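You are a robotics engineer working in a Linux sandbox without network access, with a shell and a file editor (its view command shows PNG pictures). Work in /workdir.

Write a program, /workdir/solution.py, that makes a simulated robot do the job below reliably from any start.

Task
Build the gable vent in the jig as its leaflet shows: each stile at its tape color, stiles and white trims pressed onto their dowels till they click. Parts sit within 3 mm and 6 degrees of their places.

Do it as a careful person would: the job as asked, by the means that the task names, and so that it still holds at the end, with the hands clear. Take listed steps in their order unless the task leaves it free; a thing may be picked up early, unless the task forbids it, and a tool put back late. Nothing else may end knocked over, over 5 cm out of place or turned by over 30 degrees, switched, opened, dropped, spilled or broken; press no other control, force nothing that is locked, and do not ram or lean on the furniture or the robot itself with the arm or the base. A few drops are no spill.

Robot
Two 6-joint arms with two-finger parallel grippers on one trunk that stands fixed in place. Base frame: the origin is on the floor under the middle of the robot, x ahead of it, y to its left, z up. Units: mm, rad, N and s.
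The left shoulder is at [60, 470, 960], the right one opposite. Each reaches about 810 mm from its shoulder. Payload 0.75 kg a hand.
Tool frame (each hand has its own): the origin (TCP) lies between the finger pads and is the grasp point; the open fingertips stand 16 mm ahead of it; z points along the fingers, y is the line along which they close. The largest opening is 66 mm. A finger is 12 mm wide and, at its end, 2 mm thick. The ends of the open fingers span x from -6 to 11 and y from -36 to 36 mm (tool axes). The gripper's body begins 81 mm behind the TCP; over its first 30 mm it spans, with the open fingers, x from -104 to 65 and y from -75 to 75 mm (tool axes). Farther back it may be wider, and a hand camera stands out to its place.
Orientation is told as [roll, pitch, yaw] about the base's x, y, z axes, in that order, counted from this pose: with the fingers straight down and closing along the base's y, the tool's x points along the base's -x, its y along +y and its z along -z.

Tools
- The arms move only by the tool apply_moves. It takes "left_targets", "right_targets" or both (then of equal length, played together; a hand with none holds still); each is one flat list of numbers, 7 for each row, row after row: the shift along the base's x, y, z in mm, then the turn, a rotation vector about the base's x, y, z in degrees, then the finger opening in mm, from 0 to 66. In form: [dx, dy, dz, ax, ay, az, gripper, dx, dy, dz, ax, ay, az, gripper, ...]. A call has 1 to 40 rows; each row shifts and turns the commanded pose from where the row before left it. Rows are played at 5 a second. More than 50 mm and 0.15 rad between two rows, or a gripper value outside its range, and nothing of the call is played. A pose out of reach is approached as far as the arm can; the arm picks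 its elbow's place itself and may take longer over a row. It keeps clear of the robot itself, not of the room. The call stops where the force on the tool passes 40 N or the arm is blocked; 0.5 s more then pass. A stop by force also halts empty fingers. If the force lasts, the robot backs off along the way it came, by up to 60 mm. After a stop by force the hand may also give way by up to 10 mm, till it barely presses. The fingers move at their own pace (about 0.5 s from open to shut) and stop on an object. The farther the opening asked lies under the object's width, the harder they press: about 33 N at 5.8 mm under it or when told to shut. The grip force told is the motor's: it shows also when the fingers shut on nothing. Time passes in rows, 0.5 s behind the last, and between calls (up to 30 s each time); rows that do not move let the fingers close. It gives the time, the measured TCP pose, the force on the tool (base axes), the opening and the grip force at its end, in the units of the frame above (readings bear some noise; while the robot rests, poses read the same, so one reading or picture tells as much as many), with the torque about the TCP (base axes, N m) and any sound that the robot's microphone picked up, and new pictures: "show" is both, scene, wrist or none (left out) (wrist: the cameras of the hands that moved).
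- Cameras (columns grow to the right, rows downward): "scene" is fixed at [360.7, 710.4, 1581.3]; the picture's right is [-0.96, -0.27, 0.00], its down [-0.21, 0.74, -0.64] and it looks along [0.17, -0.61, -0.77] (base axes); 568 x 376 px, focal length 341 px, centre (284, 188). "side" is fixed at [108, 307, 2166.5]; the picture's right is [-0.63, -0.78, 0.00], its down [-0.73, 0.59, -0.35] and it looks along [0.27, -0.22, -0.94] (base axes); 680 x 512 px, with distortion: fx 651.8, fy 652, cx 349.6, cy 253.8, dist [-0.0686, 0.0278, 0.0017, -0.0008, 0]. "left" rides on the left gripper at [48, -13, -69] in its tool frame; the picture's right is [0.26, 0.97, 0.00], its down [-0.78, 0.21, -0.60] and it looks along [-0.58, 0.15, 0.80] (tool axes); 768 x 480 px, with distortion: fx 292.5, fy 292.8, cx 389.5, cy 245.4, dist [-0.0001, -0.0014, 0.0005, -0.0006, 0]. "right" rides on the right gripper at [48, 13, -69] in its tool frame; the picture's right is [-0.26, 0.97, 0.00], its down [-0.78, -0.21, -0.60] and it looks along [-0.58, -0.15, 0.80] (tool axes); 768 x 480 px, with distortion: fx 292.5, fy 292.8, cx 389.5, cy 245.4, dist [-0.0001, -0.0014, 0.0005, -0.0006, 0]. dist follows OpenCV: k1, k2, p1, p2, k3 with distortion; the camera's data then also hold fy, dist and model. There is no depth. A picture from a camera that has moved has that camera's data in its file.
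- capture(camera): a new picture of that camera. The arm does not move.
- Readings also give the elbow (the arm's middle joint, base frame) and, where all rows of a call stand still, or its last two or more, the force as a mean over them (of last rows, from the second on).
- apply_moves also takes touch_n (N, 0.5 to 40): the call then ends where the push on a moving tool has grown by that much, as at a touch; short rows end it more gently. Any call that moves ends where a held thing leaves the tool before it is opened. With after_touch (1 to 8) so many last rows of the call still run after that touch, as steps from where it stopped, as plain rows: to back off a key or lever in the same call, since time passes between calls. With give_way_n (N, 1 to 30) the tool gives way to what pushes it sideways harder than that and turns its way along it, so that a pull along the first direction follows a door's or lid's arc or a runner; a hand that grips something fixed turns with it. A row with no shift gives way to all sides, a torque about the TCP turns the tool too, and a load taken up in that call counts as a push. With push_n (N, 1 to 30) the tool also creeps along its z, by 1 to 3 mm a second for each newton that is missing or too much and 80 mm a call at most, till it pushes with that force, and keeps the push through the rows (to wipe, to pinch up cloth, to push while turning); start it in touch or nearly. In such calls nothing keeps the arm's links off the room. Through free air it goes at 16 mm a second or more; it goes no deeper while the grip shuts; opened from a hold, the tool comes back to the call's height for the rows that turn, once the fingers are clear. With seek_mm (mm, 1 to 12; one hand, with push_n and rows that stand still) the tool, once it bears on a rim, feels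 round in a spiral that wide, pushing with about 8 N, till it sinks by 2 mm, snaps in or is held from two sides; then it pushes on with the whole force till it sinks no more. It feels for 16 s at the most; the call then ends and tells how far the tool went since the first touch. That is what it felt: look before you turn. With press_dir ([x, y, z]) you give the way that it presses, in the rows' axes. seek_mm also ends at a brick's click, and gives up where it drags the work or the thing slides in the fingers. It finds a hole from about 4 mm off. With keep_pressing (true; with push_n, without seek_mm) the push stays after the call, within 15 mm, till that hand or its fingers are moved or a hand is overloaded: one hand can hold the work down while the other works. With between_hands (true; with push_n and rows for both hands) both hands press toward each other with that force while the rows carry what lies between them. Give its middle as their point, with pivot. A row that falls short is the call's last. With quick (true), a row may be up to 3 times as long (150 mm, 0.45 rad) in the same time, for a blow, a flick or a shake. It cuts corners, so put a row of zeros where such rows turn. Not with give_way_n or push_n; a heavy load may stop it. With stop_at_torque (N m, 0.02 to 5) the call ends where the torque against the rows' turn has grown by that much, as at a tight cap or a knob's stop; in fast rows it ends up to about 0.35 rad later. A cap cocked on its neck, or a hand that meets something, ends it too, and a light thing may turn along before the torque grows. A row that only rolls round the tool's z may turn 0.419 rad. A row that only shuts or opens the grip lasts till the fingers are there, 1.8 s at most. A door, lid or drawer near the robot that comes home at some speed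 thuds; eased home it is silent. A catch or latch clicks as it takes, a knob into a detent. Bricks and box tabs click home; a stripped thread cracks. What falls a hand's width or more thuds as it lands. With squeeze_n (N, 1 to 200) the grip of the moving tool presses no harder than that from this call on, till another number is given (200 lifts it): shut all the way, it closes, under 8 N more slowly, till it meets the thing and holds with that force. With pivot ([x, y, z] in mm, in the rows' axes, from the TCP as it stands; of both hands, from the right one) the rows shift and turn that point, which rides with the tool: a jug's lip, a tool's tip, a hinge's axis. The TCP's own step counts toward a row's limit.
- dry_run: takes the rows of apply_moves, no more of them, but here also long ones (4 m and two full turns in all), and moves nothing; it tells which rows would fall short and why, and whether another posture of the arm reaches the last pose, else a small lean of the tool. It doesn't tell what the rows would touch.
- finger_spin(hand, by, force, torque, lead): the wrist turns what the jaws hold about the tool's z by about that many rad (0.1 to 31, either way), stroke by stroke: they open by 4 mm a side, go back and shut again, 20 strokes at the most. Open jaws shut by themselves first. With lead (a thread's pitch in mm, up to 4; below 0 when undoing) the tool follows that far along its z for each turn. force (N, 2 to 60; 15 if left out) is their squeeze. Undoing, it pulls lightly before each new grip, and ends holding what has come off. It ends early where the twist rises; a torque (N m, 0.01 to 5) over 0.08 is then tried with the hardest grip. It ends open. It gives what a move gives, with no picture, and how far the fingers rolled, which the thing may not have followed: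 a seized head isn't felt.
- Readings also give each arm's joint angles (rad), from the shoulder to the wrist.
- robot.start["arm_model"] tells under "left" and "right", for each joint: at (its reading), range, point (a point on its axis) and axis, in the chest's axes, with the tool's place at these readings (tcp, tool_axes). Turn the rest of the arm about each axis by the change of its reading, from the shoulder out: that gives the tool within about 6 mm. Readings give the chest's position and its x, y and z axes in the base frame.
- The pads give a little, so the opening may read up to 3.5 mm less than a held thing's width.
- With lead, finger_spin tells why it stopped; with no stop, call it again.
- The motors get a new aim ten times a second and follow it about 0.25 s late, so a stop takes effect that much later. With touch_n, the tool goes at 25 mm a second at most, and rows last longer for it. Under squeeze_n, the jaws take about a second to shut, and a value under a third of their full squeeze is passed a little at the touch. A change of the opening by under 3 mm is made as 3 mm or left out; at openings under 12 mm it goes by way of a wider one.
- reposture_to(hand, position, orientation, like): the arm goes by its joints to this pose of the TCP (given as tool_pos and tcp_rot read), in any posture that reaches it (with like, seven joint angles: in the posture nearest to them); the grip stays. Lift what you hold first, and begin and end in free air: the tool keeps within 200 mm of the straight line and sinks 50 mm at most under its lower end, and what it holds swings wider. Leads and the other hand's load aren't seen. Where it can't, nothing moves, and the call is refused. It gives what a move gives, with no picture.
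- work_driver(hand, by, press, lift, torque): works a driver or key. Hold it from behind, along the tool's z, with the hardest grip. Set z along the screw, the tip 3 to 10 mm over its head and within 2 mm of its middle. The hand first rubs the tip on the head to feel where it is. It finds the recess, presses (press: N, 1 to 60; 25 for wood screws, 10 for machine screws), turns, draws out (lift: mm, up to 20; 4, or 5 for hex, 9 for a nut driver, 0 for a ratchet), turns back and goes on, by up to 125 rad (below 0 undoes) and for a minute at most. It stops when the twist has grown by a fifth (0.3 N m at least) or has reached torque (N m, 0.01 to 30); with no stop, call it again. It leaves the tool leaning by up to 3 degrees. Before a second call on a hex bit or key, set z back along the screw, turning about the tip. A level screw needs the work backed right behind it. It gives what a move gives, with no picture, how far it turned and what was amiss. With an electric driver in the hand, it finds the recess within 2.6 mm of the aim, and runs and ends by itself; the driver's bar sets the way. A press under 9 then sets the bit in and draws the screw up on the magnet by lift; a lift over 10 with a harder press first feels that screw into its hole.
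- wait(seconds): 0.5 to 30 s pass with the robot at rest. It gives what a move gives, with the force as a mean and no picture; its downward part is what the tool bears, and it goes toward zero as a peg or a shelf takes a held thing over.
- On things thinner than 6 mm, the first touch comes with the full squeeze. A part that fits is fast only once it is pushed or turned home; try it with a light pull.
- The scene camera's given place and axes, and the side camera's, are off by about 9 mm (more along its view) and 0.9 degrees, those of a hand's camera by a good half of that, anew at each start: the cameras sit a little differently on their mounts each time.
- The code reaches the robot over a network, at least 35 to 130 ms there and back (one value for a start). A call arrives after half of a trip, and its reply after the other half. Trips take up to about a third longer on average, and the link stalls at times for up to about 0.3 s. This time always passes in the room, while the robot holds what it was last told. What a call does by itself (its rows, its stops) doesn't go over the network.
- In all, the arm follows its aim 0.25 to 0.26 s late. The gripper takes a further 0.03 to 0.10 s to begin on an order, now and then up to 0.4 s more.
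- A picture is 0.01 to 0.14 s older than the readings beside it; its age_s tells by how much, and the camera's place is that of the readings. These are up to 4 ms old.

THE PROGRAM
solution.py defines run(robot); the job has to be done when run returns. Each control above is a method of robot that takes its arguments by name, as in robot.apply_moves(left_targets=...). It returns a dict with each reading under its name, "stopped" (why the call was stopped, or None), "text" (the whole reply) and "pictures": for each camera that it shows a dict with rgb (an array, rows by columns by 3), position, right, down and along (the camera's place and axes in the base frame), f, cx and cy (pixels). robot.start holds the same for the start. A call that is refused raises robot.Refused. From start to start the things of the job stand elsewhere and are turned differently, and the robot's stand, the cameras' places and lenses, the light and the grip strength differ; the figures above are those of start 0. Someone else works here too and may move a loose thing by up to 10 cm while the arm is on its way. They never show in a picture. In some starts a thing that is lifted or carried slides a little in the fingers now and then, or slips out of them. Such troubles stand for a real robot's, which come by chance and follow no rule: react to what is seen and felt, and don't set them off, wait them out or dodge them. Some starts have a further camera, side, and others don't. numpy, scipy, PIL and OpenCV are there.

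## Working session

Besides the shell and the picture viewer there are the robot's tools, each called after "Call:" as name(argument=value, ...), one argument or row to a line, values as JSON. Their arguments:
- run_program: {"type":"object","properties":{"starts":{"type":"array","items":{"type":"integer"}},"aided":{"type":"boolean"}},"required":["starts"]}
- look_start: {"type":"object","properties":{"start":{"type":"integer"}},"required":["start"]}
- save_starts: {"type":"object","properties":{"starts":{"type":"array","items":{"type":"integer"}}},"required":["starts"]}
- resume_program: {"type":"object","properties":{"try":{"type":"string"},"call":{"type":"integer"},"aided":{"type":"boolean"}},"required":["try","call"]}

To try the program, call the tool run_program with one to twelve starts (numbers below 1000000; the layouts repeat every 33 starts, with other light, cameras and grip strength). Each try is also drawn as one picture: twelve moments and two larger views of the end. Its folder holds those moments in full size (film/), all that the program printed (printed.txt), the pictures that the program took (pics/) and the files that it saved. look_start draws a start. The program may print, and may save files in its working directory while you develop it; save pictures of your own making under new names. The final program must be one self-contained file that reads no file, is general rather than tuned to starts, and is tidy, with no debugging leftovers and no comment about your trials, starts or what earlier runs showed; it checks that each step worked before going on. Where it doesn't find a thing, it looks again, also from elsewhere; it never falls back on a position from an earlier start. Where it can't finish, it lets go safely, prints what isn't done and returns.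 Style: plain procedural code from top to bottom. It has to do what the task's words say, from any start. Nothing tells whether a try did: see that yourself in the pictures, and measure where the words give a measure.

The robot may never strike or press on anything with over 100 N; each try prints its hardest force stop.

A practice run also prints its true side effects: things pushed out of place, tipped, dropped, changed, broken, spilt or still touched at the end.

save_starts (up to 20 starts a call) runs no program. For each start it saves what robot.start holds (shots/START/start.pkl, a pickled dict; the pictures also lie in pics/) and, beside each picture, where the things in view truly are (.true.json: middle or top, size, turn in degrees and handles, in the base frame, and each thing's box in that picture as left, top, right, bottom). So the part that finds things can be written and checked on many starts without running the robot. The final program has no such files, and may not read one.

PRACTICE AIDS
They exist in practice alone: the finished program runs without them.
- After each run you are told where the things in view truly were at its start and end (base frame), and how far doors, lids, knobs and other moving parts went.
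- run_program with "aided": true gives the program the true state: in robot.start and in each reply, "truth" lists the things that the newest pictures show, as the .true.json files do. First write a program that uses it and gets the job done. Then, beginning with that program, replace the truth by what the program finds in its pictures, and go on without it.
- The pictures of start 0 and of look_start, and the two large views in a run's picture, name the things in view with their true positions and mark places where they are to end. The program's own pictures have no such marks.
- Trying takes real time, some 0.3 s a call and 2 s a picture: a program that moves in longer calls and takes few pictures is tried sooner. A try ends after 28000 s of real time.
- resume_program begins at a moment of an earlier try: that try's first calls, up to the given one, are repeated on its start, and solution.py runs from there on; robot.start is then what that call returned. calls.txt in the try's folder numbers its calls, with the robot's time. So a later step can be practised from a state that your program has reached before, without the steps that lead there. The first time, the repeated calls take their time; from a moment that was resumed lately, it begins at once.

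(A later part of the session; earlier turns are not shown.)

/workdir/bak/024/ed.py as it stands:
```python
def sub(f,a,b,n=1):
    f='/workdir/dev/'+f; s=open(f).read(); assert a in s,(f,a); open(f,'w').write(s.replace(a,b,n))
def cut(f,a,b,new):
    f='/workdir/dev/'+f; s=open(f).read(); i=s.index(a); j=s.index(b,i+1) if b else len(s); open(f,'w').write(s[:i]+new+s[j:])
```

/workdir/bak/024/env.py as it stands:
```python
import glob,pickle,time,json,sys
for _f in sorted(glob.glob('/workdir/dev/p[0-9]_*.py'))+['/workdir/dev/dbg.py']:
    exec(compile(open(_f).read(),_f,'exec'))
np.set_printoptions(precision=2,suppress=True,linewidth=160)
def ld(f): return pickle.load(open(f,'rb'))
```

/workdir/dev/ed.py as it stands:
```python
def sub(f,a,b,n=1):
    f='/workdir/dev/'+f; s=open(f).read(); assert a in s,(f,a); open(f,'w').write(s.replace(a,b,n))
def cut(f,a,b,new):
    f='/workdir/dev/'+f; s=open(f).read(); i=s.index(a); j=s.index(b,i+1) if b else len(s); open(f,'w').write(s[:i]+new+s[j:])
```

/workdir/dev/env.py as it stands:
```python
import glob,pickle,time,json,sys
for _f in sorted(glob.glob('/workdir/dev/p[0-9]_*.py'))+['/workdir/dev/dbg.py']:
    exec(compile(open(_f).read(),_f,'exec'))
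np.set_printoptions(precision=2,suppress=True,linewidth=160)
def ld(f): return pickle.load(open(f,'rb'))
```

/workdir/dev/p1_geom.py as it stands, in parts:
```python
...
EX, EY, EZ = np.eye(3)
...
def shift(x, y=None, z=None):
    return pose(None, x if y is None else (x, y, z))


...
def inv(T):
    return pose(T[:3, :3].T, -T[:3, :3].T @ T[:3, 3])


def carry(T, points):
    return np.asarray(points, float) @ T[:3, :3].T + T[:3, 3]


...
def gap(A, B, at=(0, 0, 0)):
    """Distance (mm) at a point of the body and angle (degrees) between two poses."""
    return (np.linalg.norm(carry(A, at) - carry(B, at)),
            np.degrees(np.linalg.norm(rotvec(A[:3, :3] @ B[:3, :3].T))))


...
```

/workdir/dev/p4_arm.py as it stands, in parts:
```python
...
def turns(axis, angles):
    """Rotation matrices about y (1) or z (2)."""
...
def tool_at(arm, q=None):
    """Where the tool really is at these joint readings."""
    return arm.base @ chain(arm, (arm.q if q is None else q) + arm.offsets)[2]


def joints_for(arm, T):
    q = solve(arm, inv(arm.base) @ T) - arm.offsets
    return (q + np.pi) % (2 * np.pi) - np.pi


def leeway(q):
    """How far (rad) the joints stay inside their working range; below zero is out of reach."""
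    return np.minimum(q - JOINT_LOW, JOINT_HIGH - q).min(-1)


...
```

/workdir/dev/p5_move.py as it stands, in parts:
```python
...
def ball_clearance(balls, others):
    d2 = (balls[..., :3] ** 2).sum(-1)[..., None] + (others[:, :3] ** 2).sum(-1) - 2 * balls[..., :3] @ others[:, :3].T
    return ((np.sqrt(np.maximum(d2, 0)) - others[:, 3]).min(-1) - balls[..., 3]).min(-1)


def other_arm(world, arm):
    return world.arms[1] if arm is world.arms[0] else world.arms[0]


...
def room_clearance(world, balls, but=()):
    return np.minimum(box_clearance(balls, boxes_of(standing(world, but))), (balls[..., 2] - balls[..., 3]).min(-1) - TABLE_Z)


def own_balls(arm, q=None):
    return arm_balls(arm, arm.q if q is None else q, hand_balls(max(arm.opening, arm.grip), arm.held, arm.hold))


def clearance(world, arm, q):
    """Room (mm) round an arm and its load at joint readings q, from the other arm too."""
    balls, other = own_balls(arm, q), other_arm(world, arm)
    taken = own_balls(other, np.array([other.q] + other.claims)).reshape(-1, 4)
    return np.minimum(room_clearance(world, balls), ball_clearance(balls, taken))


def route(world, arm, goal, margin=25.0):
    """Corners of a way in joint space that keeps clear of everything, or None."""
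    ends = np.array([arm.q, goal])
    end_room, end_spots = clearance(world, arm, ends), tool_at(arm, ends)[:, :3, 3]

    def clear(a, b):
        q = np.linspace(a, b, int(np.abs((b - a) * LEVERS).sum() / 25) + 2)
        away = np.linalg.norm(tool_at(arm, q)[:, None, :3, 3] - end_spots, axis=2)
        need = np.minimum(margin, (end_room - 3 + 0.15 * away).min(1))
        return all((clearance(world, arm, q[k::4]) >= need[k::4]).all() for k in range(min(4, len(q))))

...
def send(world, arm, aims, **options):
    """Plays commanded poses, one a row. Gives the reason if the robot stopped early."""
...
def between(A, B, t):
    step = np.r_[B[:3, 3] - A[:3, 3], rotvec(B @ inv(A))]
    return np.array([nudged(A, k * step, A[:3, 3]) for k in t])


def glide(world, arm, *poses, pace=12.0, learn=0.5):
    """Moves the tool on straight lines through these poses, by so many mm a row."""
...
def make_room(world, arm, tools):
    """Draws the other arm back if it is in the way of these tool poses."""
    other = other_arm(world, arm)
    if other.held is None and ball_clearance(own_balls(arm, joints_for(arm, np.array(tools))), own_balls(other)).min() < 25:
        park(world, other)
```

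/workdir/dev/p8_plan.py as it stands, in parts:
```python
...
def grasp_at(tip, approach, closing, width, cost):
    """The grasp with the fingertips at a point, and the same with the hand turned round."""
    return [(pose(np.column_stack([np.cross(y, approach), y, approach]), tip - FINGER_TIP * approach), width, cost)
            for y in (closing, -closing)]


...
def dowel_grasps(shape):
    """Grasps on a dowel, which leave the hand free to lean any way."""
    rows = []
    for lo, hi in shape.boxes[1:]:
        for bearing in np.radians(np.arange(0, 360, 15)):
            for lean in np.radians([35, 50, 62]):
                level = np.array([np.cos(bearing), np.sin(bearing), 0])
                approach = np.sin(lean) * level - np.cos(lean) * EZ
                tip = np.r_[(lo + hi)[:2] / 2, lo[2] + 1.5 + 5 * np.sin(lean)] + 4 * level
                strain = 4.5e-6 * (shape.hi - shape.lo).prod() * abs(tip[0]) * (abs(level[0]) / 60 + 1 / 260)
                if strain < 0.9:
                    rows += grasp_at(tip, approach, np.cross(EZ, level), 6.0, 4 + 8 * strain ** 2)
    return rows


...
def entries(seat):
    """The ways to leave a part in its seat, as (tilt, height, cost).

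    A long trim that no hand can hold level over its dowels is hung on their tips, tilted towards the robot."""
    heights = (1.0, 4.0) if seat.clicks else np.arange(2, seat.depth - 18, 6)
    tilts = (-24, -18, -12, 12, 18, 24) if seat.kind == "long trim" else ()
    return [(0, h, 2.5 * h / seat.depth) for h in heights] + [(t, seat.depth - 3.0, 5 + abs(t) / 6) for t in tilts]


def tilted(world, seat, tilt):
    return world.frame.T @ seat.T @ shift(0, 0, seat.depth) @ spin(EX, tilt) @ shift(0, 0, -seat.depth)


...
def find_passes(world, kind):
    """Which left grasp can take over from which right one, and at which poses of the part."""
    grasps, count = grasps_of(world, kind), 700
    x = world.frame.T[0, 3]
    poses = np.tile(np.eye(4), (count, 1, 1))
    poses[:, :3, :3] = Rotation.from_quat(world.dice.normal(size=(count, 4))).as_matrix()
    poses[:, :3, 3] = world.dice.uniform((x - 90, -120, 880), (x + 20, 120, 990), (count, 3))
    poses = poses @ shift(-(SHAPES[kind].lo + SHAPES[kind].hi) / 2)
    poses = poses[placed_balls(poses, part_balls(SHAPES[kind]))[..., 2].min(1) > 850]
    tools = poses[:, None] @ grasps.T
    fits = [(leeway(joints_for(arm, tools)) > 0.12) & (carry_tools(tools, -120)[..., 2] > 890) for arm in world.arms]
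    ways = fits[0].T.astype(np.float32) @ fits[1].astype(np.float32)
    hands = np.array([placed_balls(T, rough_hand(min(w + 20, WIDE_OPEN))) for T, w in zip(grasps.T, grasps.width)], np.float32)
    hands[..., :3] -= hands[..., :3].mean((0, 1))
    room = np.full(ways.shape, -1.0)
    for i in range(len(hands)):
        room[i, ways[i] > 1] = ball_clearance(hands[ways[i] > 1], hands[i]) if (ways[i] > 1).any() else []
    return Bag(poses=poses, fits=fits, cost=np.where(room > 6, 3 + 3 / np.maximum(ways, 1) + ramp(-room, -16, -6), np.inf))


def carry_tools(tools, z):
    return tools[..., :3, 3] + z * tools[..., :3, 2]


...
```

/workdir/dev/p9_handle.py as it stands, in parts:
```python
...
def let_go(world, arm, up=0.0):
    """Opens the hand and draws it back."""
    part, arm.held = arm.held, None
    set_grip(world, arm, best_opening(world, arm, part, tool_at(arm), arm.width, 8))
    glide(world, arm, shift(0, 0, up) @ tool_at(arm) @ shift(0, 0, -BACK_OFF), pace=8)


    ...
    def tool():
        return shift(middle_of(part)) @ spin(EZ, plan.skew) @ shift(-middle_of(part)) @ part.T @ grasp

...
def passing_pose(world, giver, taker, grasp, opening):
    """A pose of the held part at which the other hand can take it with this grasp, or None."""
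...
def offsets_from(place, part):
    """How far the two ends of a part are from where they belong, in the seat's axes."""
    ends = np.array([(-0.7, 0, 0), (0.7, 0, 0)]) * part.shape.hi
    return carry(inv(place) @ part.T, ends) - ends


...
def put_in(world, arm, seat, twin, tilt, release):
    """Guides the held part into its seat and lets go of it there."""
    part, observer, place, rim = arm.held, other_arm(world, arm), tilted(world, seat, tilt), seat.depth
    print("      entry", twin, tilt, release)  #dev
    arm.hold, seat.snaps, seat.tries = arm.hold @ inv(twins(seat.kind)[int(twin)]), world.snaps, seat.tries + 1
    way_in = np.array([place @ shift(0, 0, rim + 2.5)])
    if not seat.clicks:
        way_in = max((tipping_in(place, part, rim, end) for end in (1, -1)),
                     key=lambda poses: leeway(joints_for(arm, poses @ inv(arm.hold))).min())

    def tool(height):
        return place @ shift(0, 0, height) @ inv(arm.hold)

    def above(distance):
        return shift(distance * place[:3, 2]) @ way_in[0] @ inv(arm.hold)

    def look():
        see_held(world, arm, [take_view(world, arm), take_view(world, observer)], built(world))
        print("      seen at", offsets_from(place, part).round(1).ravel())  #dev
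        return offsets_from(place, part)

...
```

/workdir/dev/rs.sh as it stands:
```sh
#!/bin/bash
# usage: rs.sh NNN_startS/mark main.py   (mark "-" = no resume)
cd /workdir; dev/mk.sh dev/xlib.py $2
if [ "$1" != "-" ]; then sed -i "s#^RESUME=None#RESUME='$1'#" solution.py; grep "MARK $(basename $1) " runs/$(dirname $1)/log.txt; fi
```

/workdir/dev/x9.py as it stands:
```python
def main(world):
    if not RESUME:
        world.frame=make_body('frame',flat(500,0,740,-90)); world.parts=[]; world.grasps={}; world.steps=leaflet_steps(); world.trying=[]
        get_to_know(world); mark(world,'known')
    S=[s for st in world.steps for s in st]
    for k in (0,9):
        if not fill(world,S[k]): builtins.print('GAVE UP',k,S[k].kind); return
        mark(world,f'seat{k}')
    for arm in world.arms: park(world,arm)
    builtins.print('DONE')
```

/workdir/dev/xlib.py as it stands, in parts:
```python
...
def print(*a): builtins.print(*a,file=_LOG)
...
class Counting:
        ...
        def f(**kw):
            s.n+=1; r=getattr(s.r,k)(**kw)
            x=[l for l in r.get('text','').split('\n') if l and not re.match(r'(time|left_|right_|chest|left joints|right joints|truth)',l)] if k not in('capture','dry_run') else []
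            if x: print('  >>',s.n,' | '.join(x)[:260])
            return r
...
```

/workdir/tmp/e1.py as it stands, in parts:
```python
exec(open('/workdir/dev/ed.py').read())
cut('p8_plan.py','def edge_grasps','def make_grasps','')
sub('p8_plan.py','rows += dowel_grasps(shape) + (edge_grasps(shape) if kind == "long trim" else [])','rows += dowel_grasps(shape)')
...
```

```bash
cd /workdir; for f in runs/025_start*/log.txt runs/024_start*/log.txt; do grep -v " fit \|hold change" $f | grep -B1 -A2 "first touch" | grep -v "^--" | sed -e 's/.*first touch: /went /' -e 's/| stopped in row.*/STOP/' -e 's/  */ /g' -e 's/| heard: snap/SNAP/' | paste - - - - | cut -c1-200; echo; done
```

```text
 seen at [-0.1 0.2 21.1 -0.1 1.1 20.2]	went [2.2, -1.9, -1.9]	 felt [ 4.8 12.7 12.2 4.8 10. 17. ] [ 1.6 -2.6 7.5]	 seen at [ 2.4 6.6 13.3 0.3 32.7 3. ]
 seen at [ 3.5 2.6 19.6 2.9 12.6 30.9]	went [-3.7, 3.4, 0.2]	 felt [-2.9 -1.1 1.9 -3. 1.2 4.6] [-1. 0.8 4.1]	 seen at [-0.2 -0.3 2.1 -0.3 -1. 7.6]
 seen at [ 1.1 -1.2 20.9 1.1 -1.4 21.5]	went [-2.1, -1.1, -8.7] STOP	 felt [2.5 6.3 2.1 2.4 6.4 5.6] [-1.1 1.1 3. ]	 seen at [0.3 1.8 0.1 0.3 1.6 1.4]
 seen at [-1.1 -0.6 16. -1.1 -1.2 15.6]	went [4.5, 0.1, 0.9]	 felt [ 6. 12.6 7.6 5.8 18.8 15.2] [-3. -0.8 9.9]	 seen at [ 3.1 13.2 10.5 3. 19.1 10.7]
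 seen at [ 1.4 -4. 15.7 1.4 -3.9 17.3]	went [3.6, -0.3, 1.9]	 felt [ 2.1 5.6 5.2 1.8 -3. 11.5] [-0.7 -3.1 7.4]	 seen at [1.2 3.2 5.8 1.2 0.6 6.1]
 seen at [ 5.3 0.7 14.1 5.3 -0.1 14.7]	went [-8.4, -7.0, -4.9]	 felt [10.9 2.3 6.1 10.7 8.6 9.7] [ 5.2 -1.3 5.4]	 seen at [ 4.8 3.9 10.8 4.8 4.6 10.1]
 seen at [ 1. 0.3 15.4 1. -0.1 15.1]	went [3.0, 0.3, 0.9]	 felt [ 3.7 10.7 6.6 3.5 18.1 13. ] [-0.4 -2. 7.8]	 seen at [ 1.1 11. 10.1 1. 18.4 10.3]
 seen at [ 1.3 -1.9 15.8 1.3 -2.9 17.6]	went [1.2, 0.0, -3.0]	 felt [ 1. 0.3 3.2 1. -1.5 4.1] [-8.9 3.9 5.2]	 seen at [-0.2 -0.2 6. -0.2 -0.8 5.8]

 seen at [-0.2 1. 20.6 -0.2 -0.5 19.1]	went [-5.1, -0.3, 0.0]	 felt [ 4.5 2.6 14.3 4.5 3. 19.7] [-1.1 0.2 7.4]	 seen at [ 3.9 5.8 14.2 3.9 2.1 14.8]
 seen at [ 0.8 2.8 18.9 0.8 3.6 21.9]	went [-0.2, -0.5, -0.9] SNAP STOP	 felt [ 0.5 2.5 -0.1 0.5 3.9 0.8] [-3.6 2. 0.7]	 seen at [-0.8 -0.6 -0.7 -0.8 -1.5 -0.7]
 seen at [ 0. -0.9 16.6 0. -1. 16.8]	went [1.6, 1.4, -4.2]	 felt [ 1.1 -0.6 0.3 0.9 1.5 7.5] [-7.4 0.9 4.5]	 seen at [-0.2 -0.3 4.1 -0.2 -0.7 5.1]

 seen at [-0.7 0.1 20.9 -0.7 0.7 20.6]	went [-0.7, 1.3, -11.3] STOP	 felt [ 0.4 0.6 -0.3 0.4 0.7 2.5] [-0.7 1.1 4.2]	 seen at [-0.5 1. 1.5 -0.5 0.8 1.3]
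 seen at [ 0.1 -0. 20. 0. 0.9 20.4]	went [5.7, 2.0, -16.1] STOP	 felt [ 5.1 10.9 -3.2 5.1 11.3 -0.3] [-0.3 2.1 3.8]	 seen at [ 4.1 11.7 0.3 4.1 12.6 0.6]
 seen at [ 0.8 0.7 25.6 0.8 1.2 26.6]	went [-2.0, 5.3, -13.3] STOP	 felt [-0.2 -0.3 -2.1 -0.3 1.3 4.3] [0. 1.2 4.1]	 seen at [ 0. -0.5 1.5 -0. 0.9 1.8]
 seen at [ 0.2 0.2 15.5 0.2 0.3 14.9]	went [-1.7, 1.2, -8.5] STOP	 felt [ 1.5 1.5 -1.2 1.4 -0.3 2.6] [ 0.9 -1.6 3.3]	 seen at [1.3 1.3 1.5 1.3 0.8 0.6]
 seen at [ 0.7 -0.5 20.8 0.7 -0.6 21.5]	went [-0.7, 0.4, -6.8] STOP	 felt [ 1.2 -0.8 -1.4 1.1 -0.3 3.7] [ 0.7 -3.1 4.5]	 seen at [ 0.3 -0.4 2.3 0.3 -0. 1.4]
 seen at [ 0.2 -0.2 17.8 0.1 -0.6 15.6]	went [-0.6, -3.2, -10.2] STOP	 felt [ 1.9 0.6 -0.1 1.9 1.7 1.3] [-1.6 -1.3 5.8]	 seen at [0.1 0.9 1.5 0. 0.8 1.1]
 seen at [-0.5 0.2 15.9 -0.5 0.2 15.7]	went [1.0, 1.9, -1.6] SNAP	 felt [ 1.8 1.7 -0.4 1.6 -2.7 1.1] [-6.1 4.2 7.5]	 seen at [-0.5 0.3 0.8 -0.5 -1.9 0.7]

 seen at [ 0.8 0.5 19.9 0.8 0.2 20.3]	went [-1.1, 0.4, -11.4] STOP	 felt [1.6 3.4 1.5 1.6 3.7 2.8] [-2.2 0.6 4. ]	 seen at [ 0.4 1.1 1.6 0.4 -0.1 2.6]
 seen at [-0.1 -1.1 19.4 -0.1 -1. 20.3]	went [-0.4, 1.7, -12.5] STOP	 felt [ 1.9 2.3 -1.4 1.9 1.9 3. ] [ 0.1 -1.4 3.7]	 seen at [ 0.4 -0.9 1.6 0.4 -0.9 0.8]
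 seen at [-1. -1.9 12.3 -1. -2.3 11.3]	went [-0.2, -0.1, -6.5] STOP	 felt [0.8 0.8 1.4 0.7 0.8 7.4] [ 1.4 -0.5 2.5]	 seen at [0.3 0.5 2.3 0.3 0.1 2.1]
 seen at [ 0.4 0.1 16.8 0.4 -0.8 16.7]	went [-0.2, 1.9, -2.1]	 felt [-0.1 4. -3.7 -0.5 -5.1 4.7] [ 3. -9.3 4.3]	 seen at [-0.4 -0.1 2.9 -0.4 -1.3 2.2]
 seen at [ 1. 2.4 18. 1. 2.3 18.3]	went [-0.8, -2.7, -11.3] STOP	 felt [-0.7 -0.7 1.7 -0.7 0.2 0.7] [0.1 0.6 2.9]	 seen at [-1. -0.5 1.9 -1. 0.2 1.7]
 seen at [ 1.1 0.4 15.4 1.1 -0.4 15.4]	went [-1.0, -0.1, -0.2]	 felt [ 0.5 -2.2 2.9 0.5 -2.5 6.1] [ 0. 0.5 12.6]	 seen at [-0.7 -1.3 4.3 -0.7 -2.1 7.3]
 seen at [-1.4 0.7 10.4 -1.4 1.3 10.4]	went [0.5, 1.6, -6.5] STOP	 felt [ 1.4 0.7 3.2 1.3 -0.3 3.2] [0.2 0.5 2.5]	 seen at [ 1.8 0.7 2. 1.8 -0.2 3.5]

 seen at [ 0.3 0.3 20. 0.3 0.4 19.6]	went [-0.7, 0.3, -11.2] STOP	 felt [ 1.6 2.4 -0.5 1.5 2.1 4.7] [1.7 0.3 2.4]	 seen at [0. 1.2 1.3 0. 0.4 1.4]
 seen at [ 0.5 0.2 20.4 0.5 0.5 20.6]	went [-3.3, 4.7, -13.4] STOP	 felt [ 1.6 3.2 -1.9 1.5 3.4 3.1] [-0.9 1.9 5.4]	 seen at [0.5 1.6 1.5 0.5 1.6 0.9]
 seen at [-0.8 0.3 13.6 -0.8 1.3 13. ]	went [-3.2, 2.8, -8.6] STOP	 felt [ 0.1 -0.2 -1. 0.1 0.9 3.5] [ 1.4 -0.5 0.1]	 seen at [0.5 0.8 2.2 0.5 0.1 1.9]
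 seen at [ 0.6 0.7 16.6 0.6 -0. 16. ]	went [-0.4, 0.5, -2.3] SNAP STOP	 felt [ 0.5 0.1 -2.2 0.4 0.5 0.9] [-0.5 1. 3.7]	 seen at [-0.1 -0.2 0.1 -0.1 0.4 0.4]
 seen at [ 1.9 -0.2 17.4 1.9 0.1 18.4]	went [1.2, -1.5, -10.4] STOP	 felt [-0.4 -1.2 4.7 -0.6 -0.7 -1.5] [1.5 1.6 4.2]	 seen at [ 0.9 -0.5 1.3 0.9 -0.4 1.7]
 seen at [-1.1 -0.6 15.8 -1.1 -0.9 16.3]	went [-1.2, -0.2, -6.5] STOP	 felt [-1.1 0.4 1.1 -1.1 0.4 2.2] [-1.7 0.3 3.7]	 seen at [-2.3 0.1 1.4 -2.3 -0.3 2.8]

 seen at [-0.5 0.1 17.3 -0.5 0.5 17.2]	went [-5.0, 5.0, -8.1] STOP	 felt [-0.1 0.7 3.6 -0.2 5.5 9.6] [-1.4 0.6 3. ]	 seen at [-0.1 1.4 2.8 -0.7 7. 16.5]
 seen at [ 1.5 -0.9 21.6 1.5 1.9 23.6]	went [-4.8, 2.9, -14.9] SNAP STOP	 felt [ 0.7 1.3 -2.8 0.7 1.1 1.7] [-2.9 1.6 0.9]	 seen at [-0.4 2. -0.2 -0.4 0.5 0.4]
 seen at [-0.6 1.7 19.3 -0.6 1.8 19.7]	went [-3.2, -2.1, -13.2] STOP	 felt [-2. 1.5 3.4 -2.1 0.9 -3.3] [ 1.3 -0.6 1.2]	 seen at [-2. 3. 2.2 -2.1 0.2 -1.9]
 seen at [ 2.6 2.5 19.3 2.4 4.9 28.8]	went [-1.4, -1.5, -12.1] SNAP STOP	 felt [-0.1 2.8 1.5 -0.2 2.3 -1.4] [-1.4 -1.6 1. ]	 seen at [-1.3 3.1 0.9 -1.3 1.1 -2.4]
 seen at [-1. 0.8 18.6 -1. 1.3 19.9]	went [-1.8, -4.9, -4.5]	 felt [-2. 2.8 5.1 -2.4 2.9 -6.6] [-1.2 -0.9 7.2]	 seen at [-0.4 2.5 -0.6 -0.4 1. -2.3]
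 seen at [-0.3 -0.7 16.6 -0.3 -1.3 17. ]	went [-2.0, 1.0, -9.2] SNAP STOP	 felt [ 2.1 0.8 -2.5 2. 0.3 4.5] [-2.4 2.2 3.6]	 seen at [ 0.6 1.2 1.2 0.6 -0.4 1.1]
 seen at [ 0.1 0.8 16.9 0.1 1.8 16.3]	went [-0.1, 0.2, -6.6] STOP	 felt [ 1.1 0.9 -1.4 1. 2. 2.7] [-1.8 2.6 4.4]	 seen at [0.3 0.8 2.2 0.3 0.7 1. ]
 seen at [ 0.3 -0.4 16.8 0.3 -0.3 17. ]	went [-2.1, 0.0, -0.8]	 felt [-0.7 0.6 0.3 -0.7 1.1 2.1] [ 3. -0.3 7.3]	 seen at [-0.5 -0.1 1.7 -0.5 0.5 1. ]
 seen at [-1.3 -0.9 17.5 -1.3 -1.5 16.3]	went [-1.6, 2.1, -7.5] STOP	 felt [-0.3 -1. -0.1 -0.4 -0.3 3.1] [-0.7 1.2 4.1]	 seen at [-1.5 -0.2 1.9 -1.5 -0.3 2.9]
```

```bash
cd /workdir; cat > tmp/e2.py <<'E'
exec(open('/workdir/dev/ed.py').read())
sub('p8_plan.py','''    A long trim that no hand can hold level over its dowels is hung on their tips, tilted towards the robot."""''','''    A long part that no hand can hold level over its dowels is hung on their tips, tilted towards the robot."""''')
sub('p8_plan.py','''    tilts = (-24, -18, -12, 12, 18, 24) if seat.kind == "long trim" else ()
    return [(0, h, 2.5 * h / seat.depth) for h in heights] + [(t, seat.depth - 3.0, 5 + abs(t) / 6) for t in tilts]''',
'''    tilts = {"long trim": (6, 12, 18, 24), "green stile": (6, 12), "blue stile": (6, 12)}.get(seat.kind, ())
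    return ([(0, h, 2.5 * h / seat.depth) for h in heights]
            + [(side * t, seat.depth - 5.0, 3 + t / 5) for t in tilts for side in (-1, 1)])''')
sub('p8_plan.py','rows += grasp_at(tip, approach, np.cross(EZ, level), 6.0, 4 + 8 * strain ** 2)','rows += grasp_at(tip, approach, np.cross(EZ, level), 6.0, 5 + 8 * strain ** 2)')
# level passes
sub('p8_plan.py','''    poses[:, :3, :3] = Rotation.from_quat(world.dice.normal(size=(count, 4))).as_matrix()
''','''    poses[:, :3, :3] = Rotation.from_quat(world.dice.normal(size=(count, 4))).as_matrix()
    poses[::5, :3, :3] = turns(2, world.dice.uniform(0, 2 * np.pi, count // 5))
''')
sub('p8_plan.py','''    fits = [(leeway(joints_for(arm, tools)) > 0.12) & (carry_tools(tools, -120)[..., 2] > 890) for arm in world.arms]''',
'''    usable = (carry_tools(tools, -120)[..., 2] > 890) & ~swivels(kind, grasps.width, poses[:, None])
    fits = [usable & (leeway(joints_for(arm, tools)) > 0.12) for arm in world.arms]''')
sub('p5_move.py','''def clearance(world, arm, q):
    """Room (mm) round an arm and its load at joint readings q, from the other arm too."""
    balls, other = own_balls(arm, q), other_arm(world, arm)
    taken = own_balls(other, np.array([other.q] + other.claims)).reshape(-1, 4)
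    return np.minimum(room_clearance(world, balls), ball_clearance(balls, taken))
''','''def clearance(world, arm, q):
    """Room (mm) round an arm and its load at joint readings q, from the other arm too."""
    balls, other = own_balls(arm, q), other_arm(world, arm)
    taken = own_balls(other, np.array([other.q] + other.claims)).reshape(-1, 4)
    return np.minimum(room_clearance(world, balls), ball_clearance(balls, taken))


def swivels(kind, width, T, limit=8.0):
    """Whether a part at pose T would swing round the dowel by which it is held."""
    return ("stile" in kind) & (width < 7) & (T[..., 2, 2] < np.cos(np.radians(limit)))
''')
sub('p5_move.py','''        away = np.linalg.norm(tool_at(arm, q)[:, None, :3, 3] - end_spots, axis=2)
''','''        tools = tool_at(arm, q)
        if arm.held is not None and swivels(arm.held.kind, arm.width, tools @ arm.hold, 8 + gap(arm.held.T, np.eye(4))[1] * 0 + tilt_now).any():
            return False
        away = np.linalg.norm(tools[:, None, :3, 3] - end_spots, axis=2)
''')
E
grep -n "def route" -A34 dev/p5_move.py | head -5
```

```text
103:def route(world, arm, goal, margin=25.0):
104-    """Corners of a way in joint space that keeps clear of everything, or None."""
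105-    ends = np.array([arm.q, goal])
106-    end_room, end_spots = clearance(world, arm, ends), tool_at(arm, ends)[:, :3, 3]
107-
```

```bash
cd /workdir; cat > tmp/t41.py <<'E'
exec(open('/workdir/dev/env.py').read())
W=ld('/workdir/runs/025_start0/world.pkl'); f=ld('/workdir/runs/025_start0/f081.pkl'); print(f['bodies'][0][1])
arm=W.arms[1]
L=[l for l in W.log if l[0]=='right']
for l in L[-34:-18]:
    q=np.linspace(l[1],l[3],7); T=tool_at(arm,q)@arm.hold
    print(T[-1,:3,3].round(), 'roll',np.degrees(np.arcsin(T[:,2,1])).round(), 'pitch',np.degrees(np.arcsin(T[:,2,0])).round(),l[3].round(1))
E
python tmp/t41.py
```

```text
[[  0.97   0.06  -0.23 509.66]
 [ -0.     0.97   0.24 -51.45]
 [  0.24  -0.23   0.94 812.45]
 [  0.     0.     0.     1.  ]]
[ 460. -298.  969.] roll [-55. -53. -53. -55. -58. -61. -63.] pitch [29. 24. 18. 13. 10.  9. 11.] [ 0.5  0.4  1.1 -0.1  1.4  1.9]
[ 604. -430.  890.] roll [-63. -60. -56. -51. -47. -42. -38.] pitch [11.  8.  7.  7. 10. 13. 19.] [0.  0.9 0.5 0.5 1.7 0.9]
[ 537. -647.  896.] roll [-38. -38. -38. -38. -37. -36. -35.] pitch [19. 19. 20. 20. 21. 23. 25.] [-0.4  0.7  0.8  0.5  1.8  0.3]
[ 704. -349.  928.] roll [-35. -49. -59. -61. -55. -45. -35.] pitch [25. 21. 13.  3. -4. -5.  1.] [ 0.2  0.8  0.6 -0.4  1.6 -2. ]
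[ 462. -301.  900.] roll [-35. -29. -24. -20. -17. -15. -15.] pitch [1. 1. 2. 3. 4. 5. 5.] [ 0.4 -0.1  2.2 -0.9  0.4 -2. ]
[560.  21. 910.] roll [-16. -26. -39. -54. -68. -72. -60.] pitch [  5.  -8. -17. -22. -20. -14.  -5.] [ 0.5  0.8  1.3  1.2  0.9 -1.9]
[636. -16. 912.] roll [-60. -60. -59. -59. -58. -58. -57.] pitch [-5. -4. -2. -1.  1.  2.  4.] [ 0.5  0.8  1.3  1.3  0.8 -1.7]
[645.   7. 896.] roll [-57. -57. -57. -57. -57. -57. -57.] pitch [4. 4. 4. 4. 4. 4. 4.] [ 0.5  0.9  1.2  1.3  0.7 -1.6]
[653.  34. 881.] roll [-57. -57. -57. -57. -57. -57. -57.] pitch [4. 4. 4. 4. 4. 4. 4.] [ 0.6  1.   1.   1.3  0.7 -1.5]
[652.  36. 881.] roll [-57. -57. -57. -57. -57. -57. -57.] pitch [4. 4. 4. 4. 4. 4. 4.] [ 0.6  1.   1.   1.3  0.7 -1.5]
[652.  36. 919.] roll [-57. -57. -58. -58. -58. -58. -58.] pitch [4. 4. 4. 4. 4. 4. 5.] [ 0.6  0.9  1.   1.2  0.8 -1.4]
[ 416. -458. 1031.] roll [-58. -64. -70. -74. -74. -70. -65.] pitch [ 4.  9. 14. 15. 14.  8. -0.] [ 0.3 -0.3  1.8  0.   1.5 -0. ]
[570. -37. 918.] roll [-65. -66. -70. -76. -80. -76. -67.] pitch [ -1.   7.  12.  13.   9.   1. -11.] [ 0.4  0.8  1.2  0.9  1.2 -2. ]
[ 499. -101.  848.] roll [-67. -67. -57. -43. -31. -20. -14.] pitch [-11.  11.  32.  46.  47.  34.  14.] [0.4 0.7 1.2 0.9 0.9 1.5]
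[504. -79. 835.] roll [-14. -14. -14. -14. -14. -14. -14.] pitch [14. 14. 14. 14. 14. 14. 14.] [0.5 0.8 1.1 0.9 0.9 1.5]
[509. -52. 814.] roll [-14. -14. -14. -14. -14. -14. -14.] pitch [14. 14. 14. 14. 14. 14. 14.] [0.5 0.9 1.  0.9 0.8 1.5]
```

```bash
cd /workdir; sed -i 's/L\[-34:-18\]/L[-18:-9]/' tmp/t41.py; python tmp/t41.py | tail -9
```

```text
[511. -52. 811.] roll [-14. -14. -14. -14. -14. -14. -14.] pitch [14. 14. 14. 14. 14. 14. 14.] [0.5 0.9 1.  0.9 0.8 1.5]
[500. -96. 962.] roll [-14. -13. -13. -13. -13. -13. -14.] pitch [14. 14. 14. 14. 14. 13. 13.] [0.4 0.6 0.9 0.7 1.1 1.8]
[662. -16. 846.] roll [-14. -38. -68. -78. -46. -18.   0.] pitch [ 13.  34.  21. -11. -41. -37.  -1.] [ 0.7  0.9  1.  -1.2  0.7 -1.6]
[658. -14. 792.] roll [ 0.  0.  0.  0.  0. -0. -0.] pitch [-1. -1. -1. -1. -0. -0.  0.] [ 0.7  1.   1.  -1.3  0.6 -1.5]
[659. -14. 791.] roll [-0. -0. -0.  0.  0.  0.  0.] pitch [ 0.  0.  0.  0. -0. -0. -0.] [ 0.7  1.   1.  -1.3  0.6 -1.5]
[659. -14. 792.] roll [0. 0. 0. 0. 0. 0. 0.] pitch [-0. -0. -0. -0. -0. -0. -0.] [ 0.7  1.   1.  -1.3  0.6 -1.5]
[658. -16. 785.] roll [-0. -0. -0. -0. -0. -0. -0.] pitch [-0. -0. -0. -0. -0. -0.  0.] [ 0.7  1.   1.  -1.3  0.6 -1.5]
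[659. -16. 786.] roll [-0. -0. -0. -0. -0. -0. -0.] pitch [0. 0. 0. 0. 0. 0. 0.] [ 0.7  1.   1.  -1.3  0.6 -1.5]
[659. -16. 786.] roll [-0. -0. -0. -0. -0. -0. -0.] pitch [0. 0. 0. 0. 0. 0. 0.] [ 0.7  1.   1.  -1.3  0.6 -1.5]
```

```bash
cd /workdir; python - <<'E'
s=open('/workdir/tmp/e2.py').read()
s=s[:s.index("# level passes")]
s+='''
sub('p8_plan.py',"""    poses[:, :3, :3] = Rotation.from_quat(world.dice.normal(size=(count, 4))).as_matrix()
""","""    poses[:, :3, :3] = Rotation.from_quat(world.dice.normal(size=(count, 4))).as_matrix()
    poses[::10, :3, :3] = world.frame.T[:3, :3] @ turns(2, world.dice.uniform(-0.3, 0.3, count // 10))
""")
sub('p8_plan.py',"""    fits = [(leeway(joints_for(arm, tools)) > 0.12) & (carry_tools(tools, -120)[..., 2] > 890) for arm in world.arms]""",
"""    usable = (carry_tools(tools, -120)[..., 2] > 890) & (as_seated(world, poses)[:, None] | ~may_swivel(kind, grasps.width))
    fits = [usable & (leeway(joints_for(arm, tools)) > 0.12) for arm in world.arms]""")
sub('p8_plan.py',"""def find_passes""",\'\'\'def as_seated(world, poses):
    """Which of these poses are about level and lie along the frame."""
    return (poses[:, 2, 2] > 0.99) & (poses[:, :3, 0] @ world.frame.T[:3, 0] > 0.93)


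def find_passes\'\'\')
sub('p5_move.py',\'\'\'def route(world, arm, goal, margin=25.0):
    """Corners of a way in joint space that keeps clear of everything, or None."""
    ends = np.array([arm.q, goal])
    end_room, end_spots = clearance(world, arm, ends), tool_at(arm, ends)[:, :3, 3]
\'\'\',\'\'\'def may_swivel(kind, width):
    """Whether the grip is on a dowel round which the part would swing if it were tilted."""
    return ("stile" in kind) & (width < 7)


def route(world, arm, goal, margin=25.0, tilt=22.0):
    """Corners of a way in joint space that keeps clear of everything, or None."""
    ends = np.array([arm.q, goal])
    end_room, end_tools = clearance(world, arm, ends), tool_at(arm, ends)
    keep_level = arm.held is not None and may_swivel(arm.held.kind, arm.width)
\'\'\')
sub('p5_move.py',"""        away = np.linalg.norm(tool_at(arm, q)[:, None, :3, 3] - end_spots, axis=2)
""","""        tools = tool_at(arm, q)
        if keep_level and (tools @ arm.hold)[:, 2, 2].min() < np.cos(np.radians(tilt)):
            return False
        away = np.linalg.norm(tools[:, None, :3, 3] - end_tools[:, :3, 3], axis=2)
""")
sub('p5_move.py',"""0.1, 0, 0, 0], 0.4)
""","""0.1, 0, 0, 0], 0.4)
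        if keep_level:
            midway = between(*end_tools, [world.dice.uniform(0.3, 0.7)])[0]
            via = joints_for(arm, shift(size * world.dice.normal((0, 0, 80), 50)) @ midway)
""")
sub('p5_move.py',"""        corners = route(world, arm, goal) or route(world, arm, goal, 10.0)
""","""        corners = route(world, arm, goal) or route(world, arm, goal, 10.0, 40.0) or route(world, arm, goal, 10.0, 180.0)
""")
sub('p9_handle.py',"def passing_pose(world, giver, taker, grasp, opening):","def passing_pose(world, giver, taker, grasp, width, opening):")
sub('p9_handle.py',"passing_pose(world, giver, taker, grasp, opening)\\n    if","passing_pose(world, giver, taker, grasp, width, opening)\\n    if")
sub('p9_handle.py',"""        lever = (carry(np.eye(4), poses[:, :3, 3]) - given[:, :3, 3])[:, :2]
        cost = cost1 + cost2 + (poses[:, 2, 3] - 880) / 150 + np.linalg.norm(lever, axis=1) / 100
""","""        lever = poses[:, :2, 3] - given[:, :2, 3]
        cost = cost1 + cost2 + (poses[:, 2, 3] - 880) / 150 + np.linalg.norm(lever, axis=1) / 100
        if may_swivel(part.kind, min(width, giver.width)):
            cost[~as_seated(world, poses)] = np.inf
""")
cut('p9_handle.py',"""        if seat.clicks:
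            send(world, arm, [arm.aim] * 2, push_n=6""","""        glide(world, arm, shift((rim + 14""",\'\'\'        glide(world, arm, *(way_in[1:] @ inv(arm.hold)), pace=2.5, learn=0)
        print("      felt", offsets_from(place, part).round(1).ravel(), arm.force)  #dev
        offsets = look()
        if seat.clicks and not entered(offsets):
            send(world, arm, [arm.aim] * 2, push_n=6, seek_mm=reach, press_dir=(-place[:3, 2]).tolist())
            offsets = look()
        if entered(offsets):
            if not tilt and offsets[:, 2].min() > release + 1:
                glide(world, arm, shift((release - offsets[:, 2].mean()) * place[:3, 2]) @ tool_at(arm), pace=3, learn=0)
            seat.part, part.way_out, arm.claims = part, (rim + 10) * place[:3, 2], []
            let_go(world, arm)
            return
\'\'\')
sub('p9_handle.py',"""    way_in = np.array([place @ shift(0, 0, rim + 2.5)])
""","""    way_in = np.array([place @ shift(0, 0, rim + up) for up in (2.5, -6)])
""")
sub('p9_handle.py',"""    make_room(world, arm, [above(0), tool(release)])
""",\'\'\'    def entered(offsets):
        depth, aside = rim - offsets[:, 2].max(), np.abs(offsets[:, :2]).max()
        return depth > 2.8 and aside < 5.5 if seat.clicks else depth > 9 and aside < 3

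    make_room(world, arm, [above(0), tool(release)])
\'\'\')
'''
open('/workdir/tmp/e2.py','w').write(s)
E
python tmp/e2.py; sed -n '/^def put_in/,/^def pushing_pose/p' dev/p9_handle.py | tail -32
```

```text
    make_room(world, arm, [above(0), tool(release)])
    travel(world, arm, above(22))
    settle(world, arm, above(22), 2.0, 2)
    arm.claims = list(joints_for(arm, np.array([above(0), tool(release), tool(release) @ shift(0, 0, -BACK_OFF)])))
    observer.grip = WIDE_OPEN
    own_view = take_view(world, arm)
    see_held(world, arm, [own_view, go_and_look(world, observer, part, [own_view], built(world), (185, 320))], built(world))
    for reach in (2.5, 3.5, 4.5):
        if leeway(joints_for(arm, tool(release))) < -0.04 or (not firmly_held(arm) and seat.tries < 3):
            break
        hover(world, arm, above(4), pace=5)
        look()
        settle(world, arm, above(0), 0.9, 5)
        part.way_out = 32 * place[:3, 2]
        glide(world, arm, *(way_in[1:] @ inv(arm.hold)), pace=2.5, learn=0)
        print("      felt", offsets_from(place, part).round(1).ravel(), arm.force)  #dev
        offsets = look()
        if seat.clicks and not entered(offsets):
            send(world, arm, [arm.aim] * 2, push_n=6, seek_mm=reach, press_dir=(-place[:3, 2]).tolist())
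            offsets = look()
        if entered(offsets):
            if not tilt and offsets[:, 2].min() > release + 1:
                glide(world, arm, shift((release - offsets[:, 2].mean()) * place[:3, 2]) @ tool_at(arm), pace=3, learn=0)
            seat.part, part.way_out, arm.claims = part, (rim + 10) * place[:3, 2], []
            let_go(world, arm)
            return
        glide(world, arm, shift((rim + 14 - offsets[:, 2].min()) * place[:3, 2]) @ tool_at(arm), pace=4, learn=0)
        part.way_out = None
    raise Setback("the %s does not go in" % part.kind)


def pushing_pose(world, part, point, way):
```

```bash
cd /workdir; cat > tmp/e3.py <<'E'
exec(open('/workdir/dev/ed.py').read())
sub('p9_handle.py','''            if not tilt and offsets[:, 2].min() > release + 1:
''','''            if not seat.clicks:
                glide(world, arm, tool(max(release, offsets[:, 2].min())), tool(release), pace=4, learn=0)
            elif not tilt and offsets[:, 2].min() > release + 1:
''')
E
python tmp/e3.py; (OMP_NUM_THREADS=1 python tmp/t26.py v 0 5 9 2 > tmp/p0.txt 2>&1 & OMP_NUM_THREADS=1 python tmp/t26.py v 25 26 29 13 > tmp/p1.txt 2>&1; wait); cat tmp/p0.txt tmp/p1.txt | awk -F'|' '{print $1,$2,$5,$14,$15}'; dev/rs.sh - dev/x9.py
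```

```text
0   [580. -20.]   gr 16 Lw22x3a30>Rw6x80a0h1t0   lo 22 Lw40x-20a20>Rw40x60a-40h5t24   lo 5 Lw40x20a-20h1t0 
5   [580.  30.]   gr 17 Lw6x-80a0h9t6   lo 18 Lw40x60a-40h5t24   lo 3 Lw40x-0a20h1t0 
9   [580. -20.]   gr 23 Lw22x-1a-10_Lw22x3a30>Rw6x80a0h1t0   lo 21 Lw40x-20a30>Rw40x60a-40h5t24   lo 5 Lw40x-20a20h1t0 
2   [480.  30.]   gr 4 Lw22x-36a30h1t0   lo 5 Lw40x-40a40h1t0   lo 3 Lw40x0a-20h1t0 
{'green stile': 602, 'blue stile': 602, 'end board': 654, 'slat': 380, 'long trim': 412, 'short trim': 236}    
25   [580.  80.]   gr 12 Lw6x-80a0h1t0   lo 14 Lw40x-40a20h5t24   lo 3 Lw40x-0a20h1t0 
26   [580.  30.]   gr 13 Lw6x-80a0h1t0   lo 19 Lw40x-80a20h5t24   lo 3 Lw40x-0a20h1t0 
29   [530.  30.]   gr 9 Lw22x-36a40h9t12   lo 12 Lw40x-20a20h5t24   lo 3 Lw40x-0a20h1t0 
13   [530.  30.]   gr 10 Lw22x-36a30h9t12   lo 11 Lw40x0a-30h5t24   lo 3 Lw40x-0a20h1t0 
{'green stile': 602, 'blue stile': 602, 'end board': 654, 'slat': 380, 'long trim': 412, 'short trim': 236}    
```

Call:
run_program(
  starts=[0,26,29],
  aided=true,
)

```text
start 0: the program ran to its end; ended at 471 s after 250 calls; force stops 0; side effects: none; picture: runs/026_start0/film.png
truly, at the start (base frame, mm): end board middle [638.0, -321.0, 773.0], turned -103.0 degrees; end board middle [671.0, -328.0, 773.0], turned -103.0 degrees; cedar slat middle [472.0, -283.0, 770.0], turned -103.0 degrees; cedar slat middle [505.0, -291.0, 770.0], turned -103.0 degrees; cedar slat middle [538.0, -298.0, 770.0], turned -103.0 degrees; cedar slat middle [572.0, -306.0, 770.0], turned -103.0 degrees; cedar slat middle [605.0, -313.0, 770.0], turned -103.0 degrees; blue taped stile middle [594.0, 169.0, 767.0], turned 0.0 degrees; green taped stile middle [642.0, 236.0, 767.0],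 turned 11.0 degrees; long trim middle [563.0, 323.0, 749.0], turned -3.0 degrees; long trim middle [556.0, 429.0, 749.0], turned 162.0 degrees; short trim middle [509.0, -491.0, 749.0], turned 172.0 degrees; short trim middle [639.0, -485.0, 749.0], turned -94.0 degrees; screen frame middle [580.0, -20.0, 753.0], turned -90.0 degrees; slat rack middle [572.0, -306.0, 750.0], turned -103.0 degrees
truly, at the end (base frame, mm): end board middle [638.0, -321.0, 773.0], turned -103.0 degrees; end board middle [671.0, -328.0, 773.0], turned -103.0 degrees; cedar slat middle [472.0, -283.0, 770.0], turned -103.0 degrees; cedar slat middle [505.0, -291.0, 770.0], turned -103.0 degrees; cedar slat middle [538.0, -298.0, 770.0], turned -103.0 degrees; cedar slat middle [572.0, -306.0, 770.0], turned -103.0 degrees; cedar slat middle [605.0, -313.0, 770.0], turned -103.0 degrees; blue taped stile middle [594.0, 169.0, 767.0], turned 0.0 degrees; green taped stile middle [658.0, -21.0, 779.0], turned -90.0 degrees; long trim middle [661.0, -21.0, 805.0], turned -90.0 degrees; long trim middle [633.0, 431.0, 749.0], turned 162.0 degrees; short trim middle [509.0, -491.0, 749.0], turned 172.0 degrees; short trim middle [639.0, -485.0, 749.0], turned -94.0 degrees; slat rack middle [572.0, -306.0, 750.0], turned -103.0 degrees
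DONE

start 26: the program ran to its end; ended at 400 s after 173 calls; force stops 0; side effects: none; picture: runs/026_start26/film.png
truly, at the start (base frame, mm): end board middle [639.0, -233.0, 773.0], turned -90.0 degrees; end board middle [673.0, -233.0, 773.0], turned -90.0 degrees; cedar slat middle [469.0, -233.0, 770.0], turned -90.0 degrees; cedar slat middle [503.0, -233.0, 770.0], turned -90.0 degrees; cedar slat middle [537.0, -233.0, 770.0], turned -90.0 degrees; cedar slat middle [571.0, -233.0, 770.0], turned -90.0 degrees; cedar slat middle [605.0, -233.0, 770.0], turned -90.0 degrees; blue taped stile middle [575.0, 218.0, 767.0], turned 4.0 degrees; green taped stile middle [576.0, 295.0, 767.0], turned 2.0 degrees; long trim middle [608.0, 357.0, 749.0], turned -1.0 degrees; long trim middle [637.0, 491.0, 749.0], turned 6.0 degrees; short trim middle [509.0, -438.0, 749.0], turned -89.0 degrees; short trim middle [655.0, -452.0, 749.0], turned 117.0 degrees; slat rack middle [571.0, -233.0, 750.0], turned -90.0 degrees; screen frame middle [580.0, 30.0, 753.0], turned -90.0 degrees
truly, at the end (base frame, mm): end board middle [639.0, -233.0, 773.0], turned -90.0 degrees; end board middle [673.0, -233.0, 773.0], turned -90.0 degrees; cedar slat middle [469.0, -233.0, 770.0], turned -90.0 degrees; cedar slat middle [503.0, -233.0, 770.0], turned -90.0 degrees; cedar slat middle [537.0, -233.0, 770.0], turned -90.0 degrees; cedar slat middle [571.0, -233.0, 770.0], turned -90.0 degrees; cedar slat middle [605.0, -233.0, 770.0], turned -90.0 degrees; blue taped stile middle [575.0, 218.0, 767.0], turned 4.0 degrees; green taped stile middle [658.0, 31.0, 779.0], turned -90.0 degrees; long trim middle [661.0, 31.0, 805.0], turned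 -90.0 degrees; long trim middle [637.0, 491.0, 749.0], turned 6.0 degrees; short trim middle [509.0, -438.0, 749.0], turned -89.0 degrees; short trim middle [655.0, -452.0, 749.0], turned 117.0 degrees; slat rack middle [571.0, -233.0, 750.0], turned -90.0 degrees
DONE

start 29: the program ran to its end; ended at 400 s after 197 calls; force stops 0; side effects: none; picture: runs/026_start29/film.png
truly, at the start (base frame, mm): end board middle [630.0, -248.0, 773.0], turned -104.0 degrees; end board middle [663.0, -256.0, 773.0], turned -104.0 degrees; cedar slat middle [465.0, -207.0, 770.0], turned -104.0 degrees; cedar slat middle [498.0, -215.0, 770.0], turned -104.0 degrees; cedar slat middle [531.0, -223.0, 770.0], turned -104.0 degrees; cedar slat middle [564.0, -231.0, 770.0], turned -104.0 degrees; cedar slat middle [597.0, -240.0, 770.0], turned -104.0 degrees; blue taped stile middle [545.0, 233.0, 767.0], turned 6.0 degrees; green taped stile middle [554.0, 298.0, 767.0], turned 5.0 degrees; long trim middle [598.0, 390.0, 749.0], turned -11.0 degrees; long trim middle [533.0, 524.0, 749.0], turned -167.0 degrees; short trim middle [442.0, -461.0, 749.0], turned 65.0 degrees; short trim middle [734.0, -400.0, 749.0], turned 85.0 degrees; screen frame middle [530.0, 30.0, 753.0], turned -90.0 degrees; slat rack middle [564.0, -231.0, 750.0], turned -104.0 degrees
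truly, at the end (base frame, mm): end board middle [630.0, -248.0, 773.0], turned -104.0 degrees; end board middle [663.0, -256.0, 773.0], turned -104.0 degrees; cedar slat middle [465.0, -207.0, 770.0], turned -104.0 degrees; cedar slat middle [498.0, -215.0, 770.0], turned -104.0 degrees; cedar slat middle [531.0, -223.0, 770.0], turned -104.0 degrees; cedar slat middle [564.0, -231.0, 770.0], turned -104.0 degrees; cedar slat middle [597.0, -240.0, 770.0], turned -104.0 degrees; blue taped stile middle [545.0, 233.0, 767.0], turned 6.0 degrees; green taped stile middle [608.0, 31.0, 779.0], turned -90.0 degrees; long trim middle [611.0, 31.0, 805.0], turned -90.0 degrees; long trim middle [533.0, 524.0, 749.0], turned -167.0 degrees; short trim middle [442.0, -461.0, 749.0], turned 65.0 degrees; short trim middle [734.0, -400.0, 749.0], turned 85.0 degrees; slat rack middle [564.0, -231.0, 750.0], turned -104.0 degrees
DONE
```

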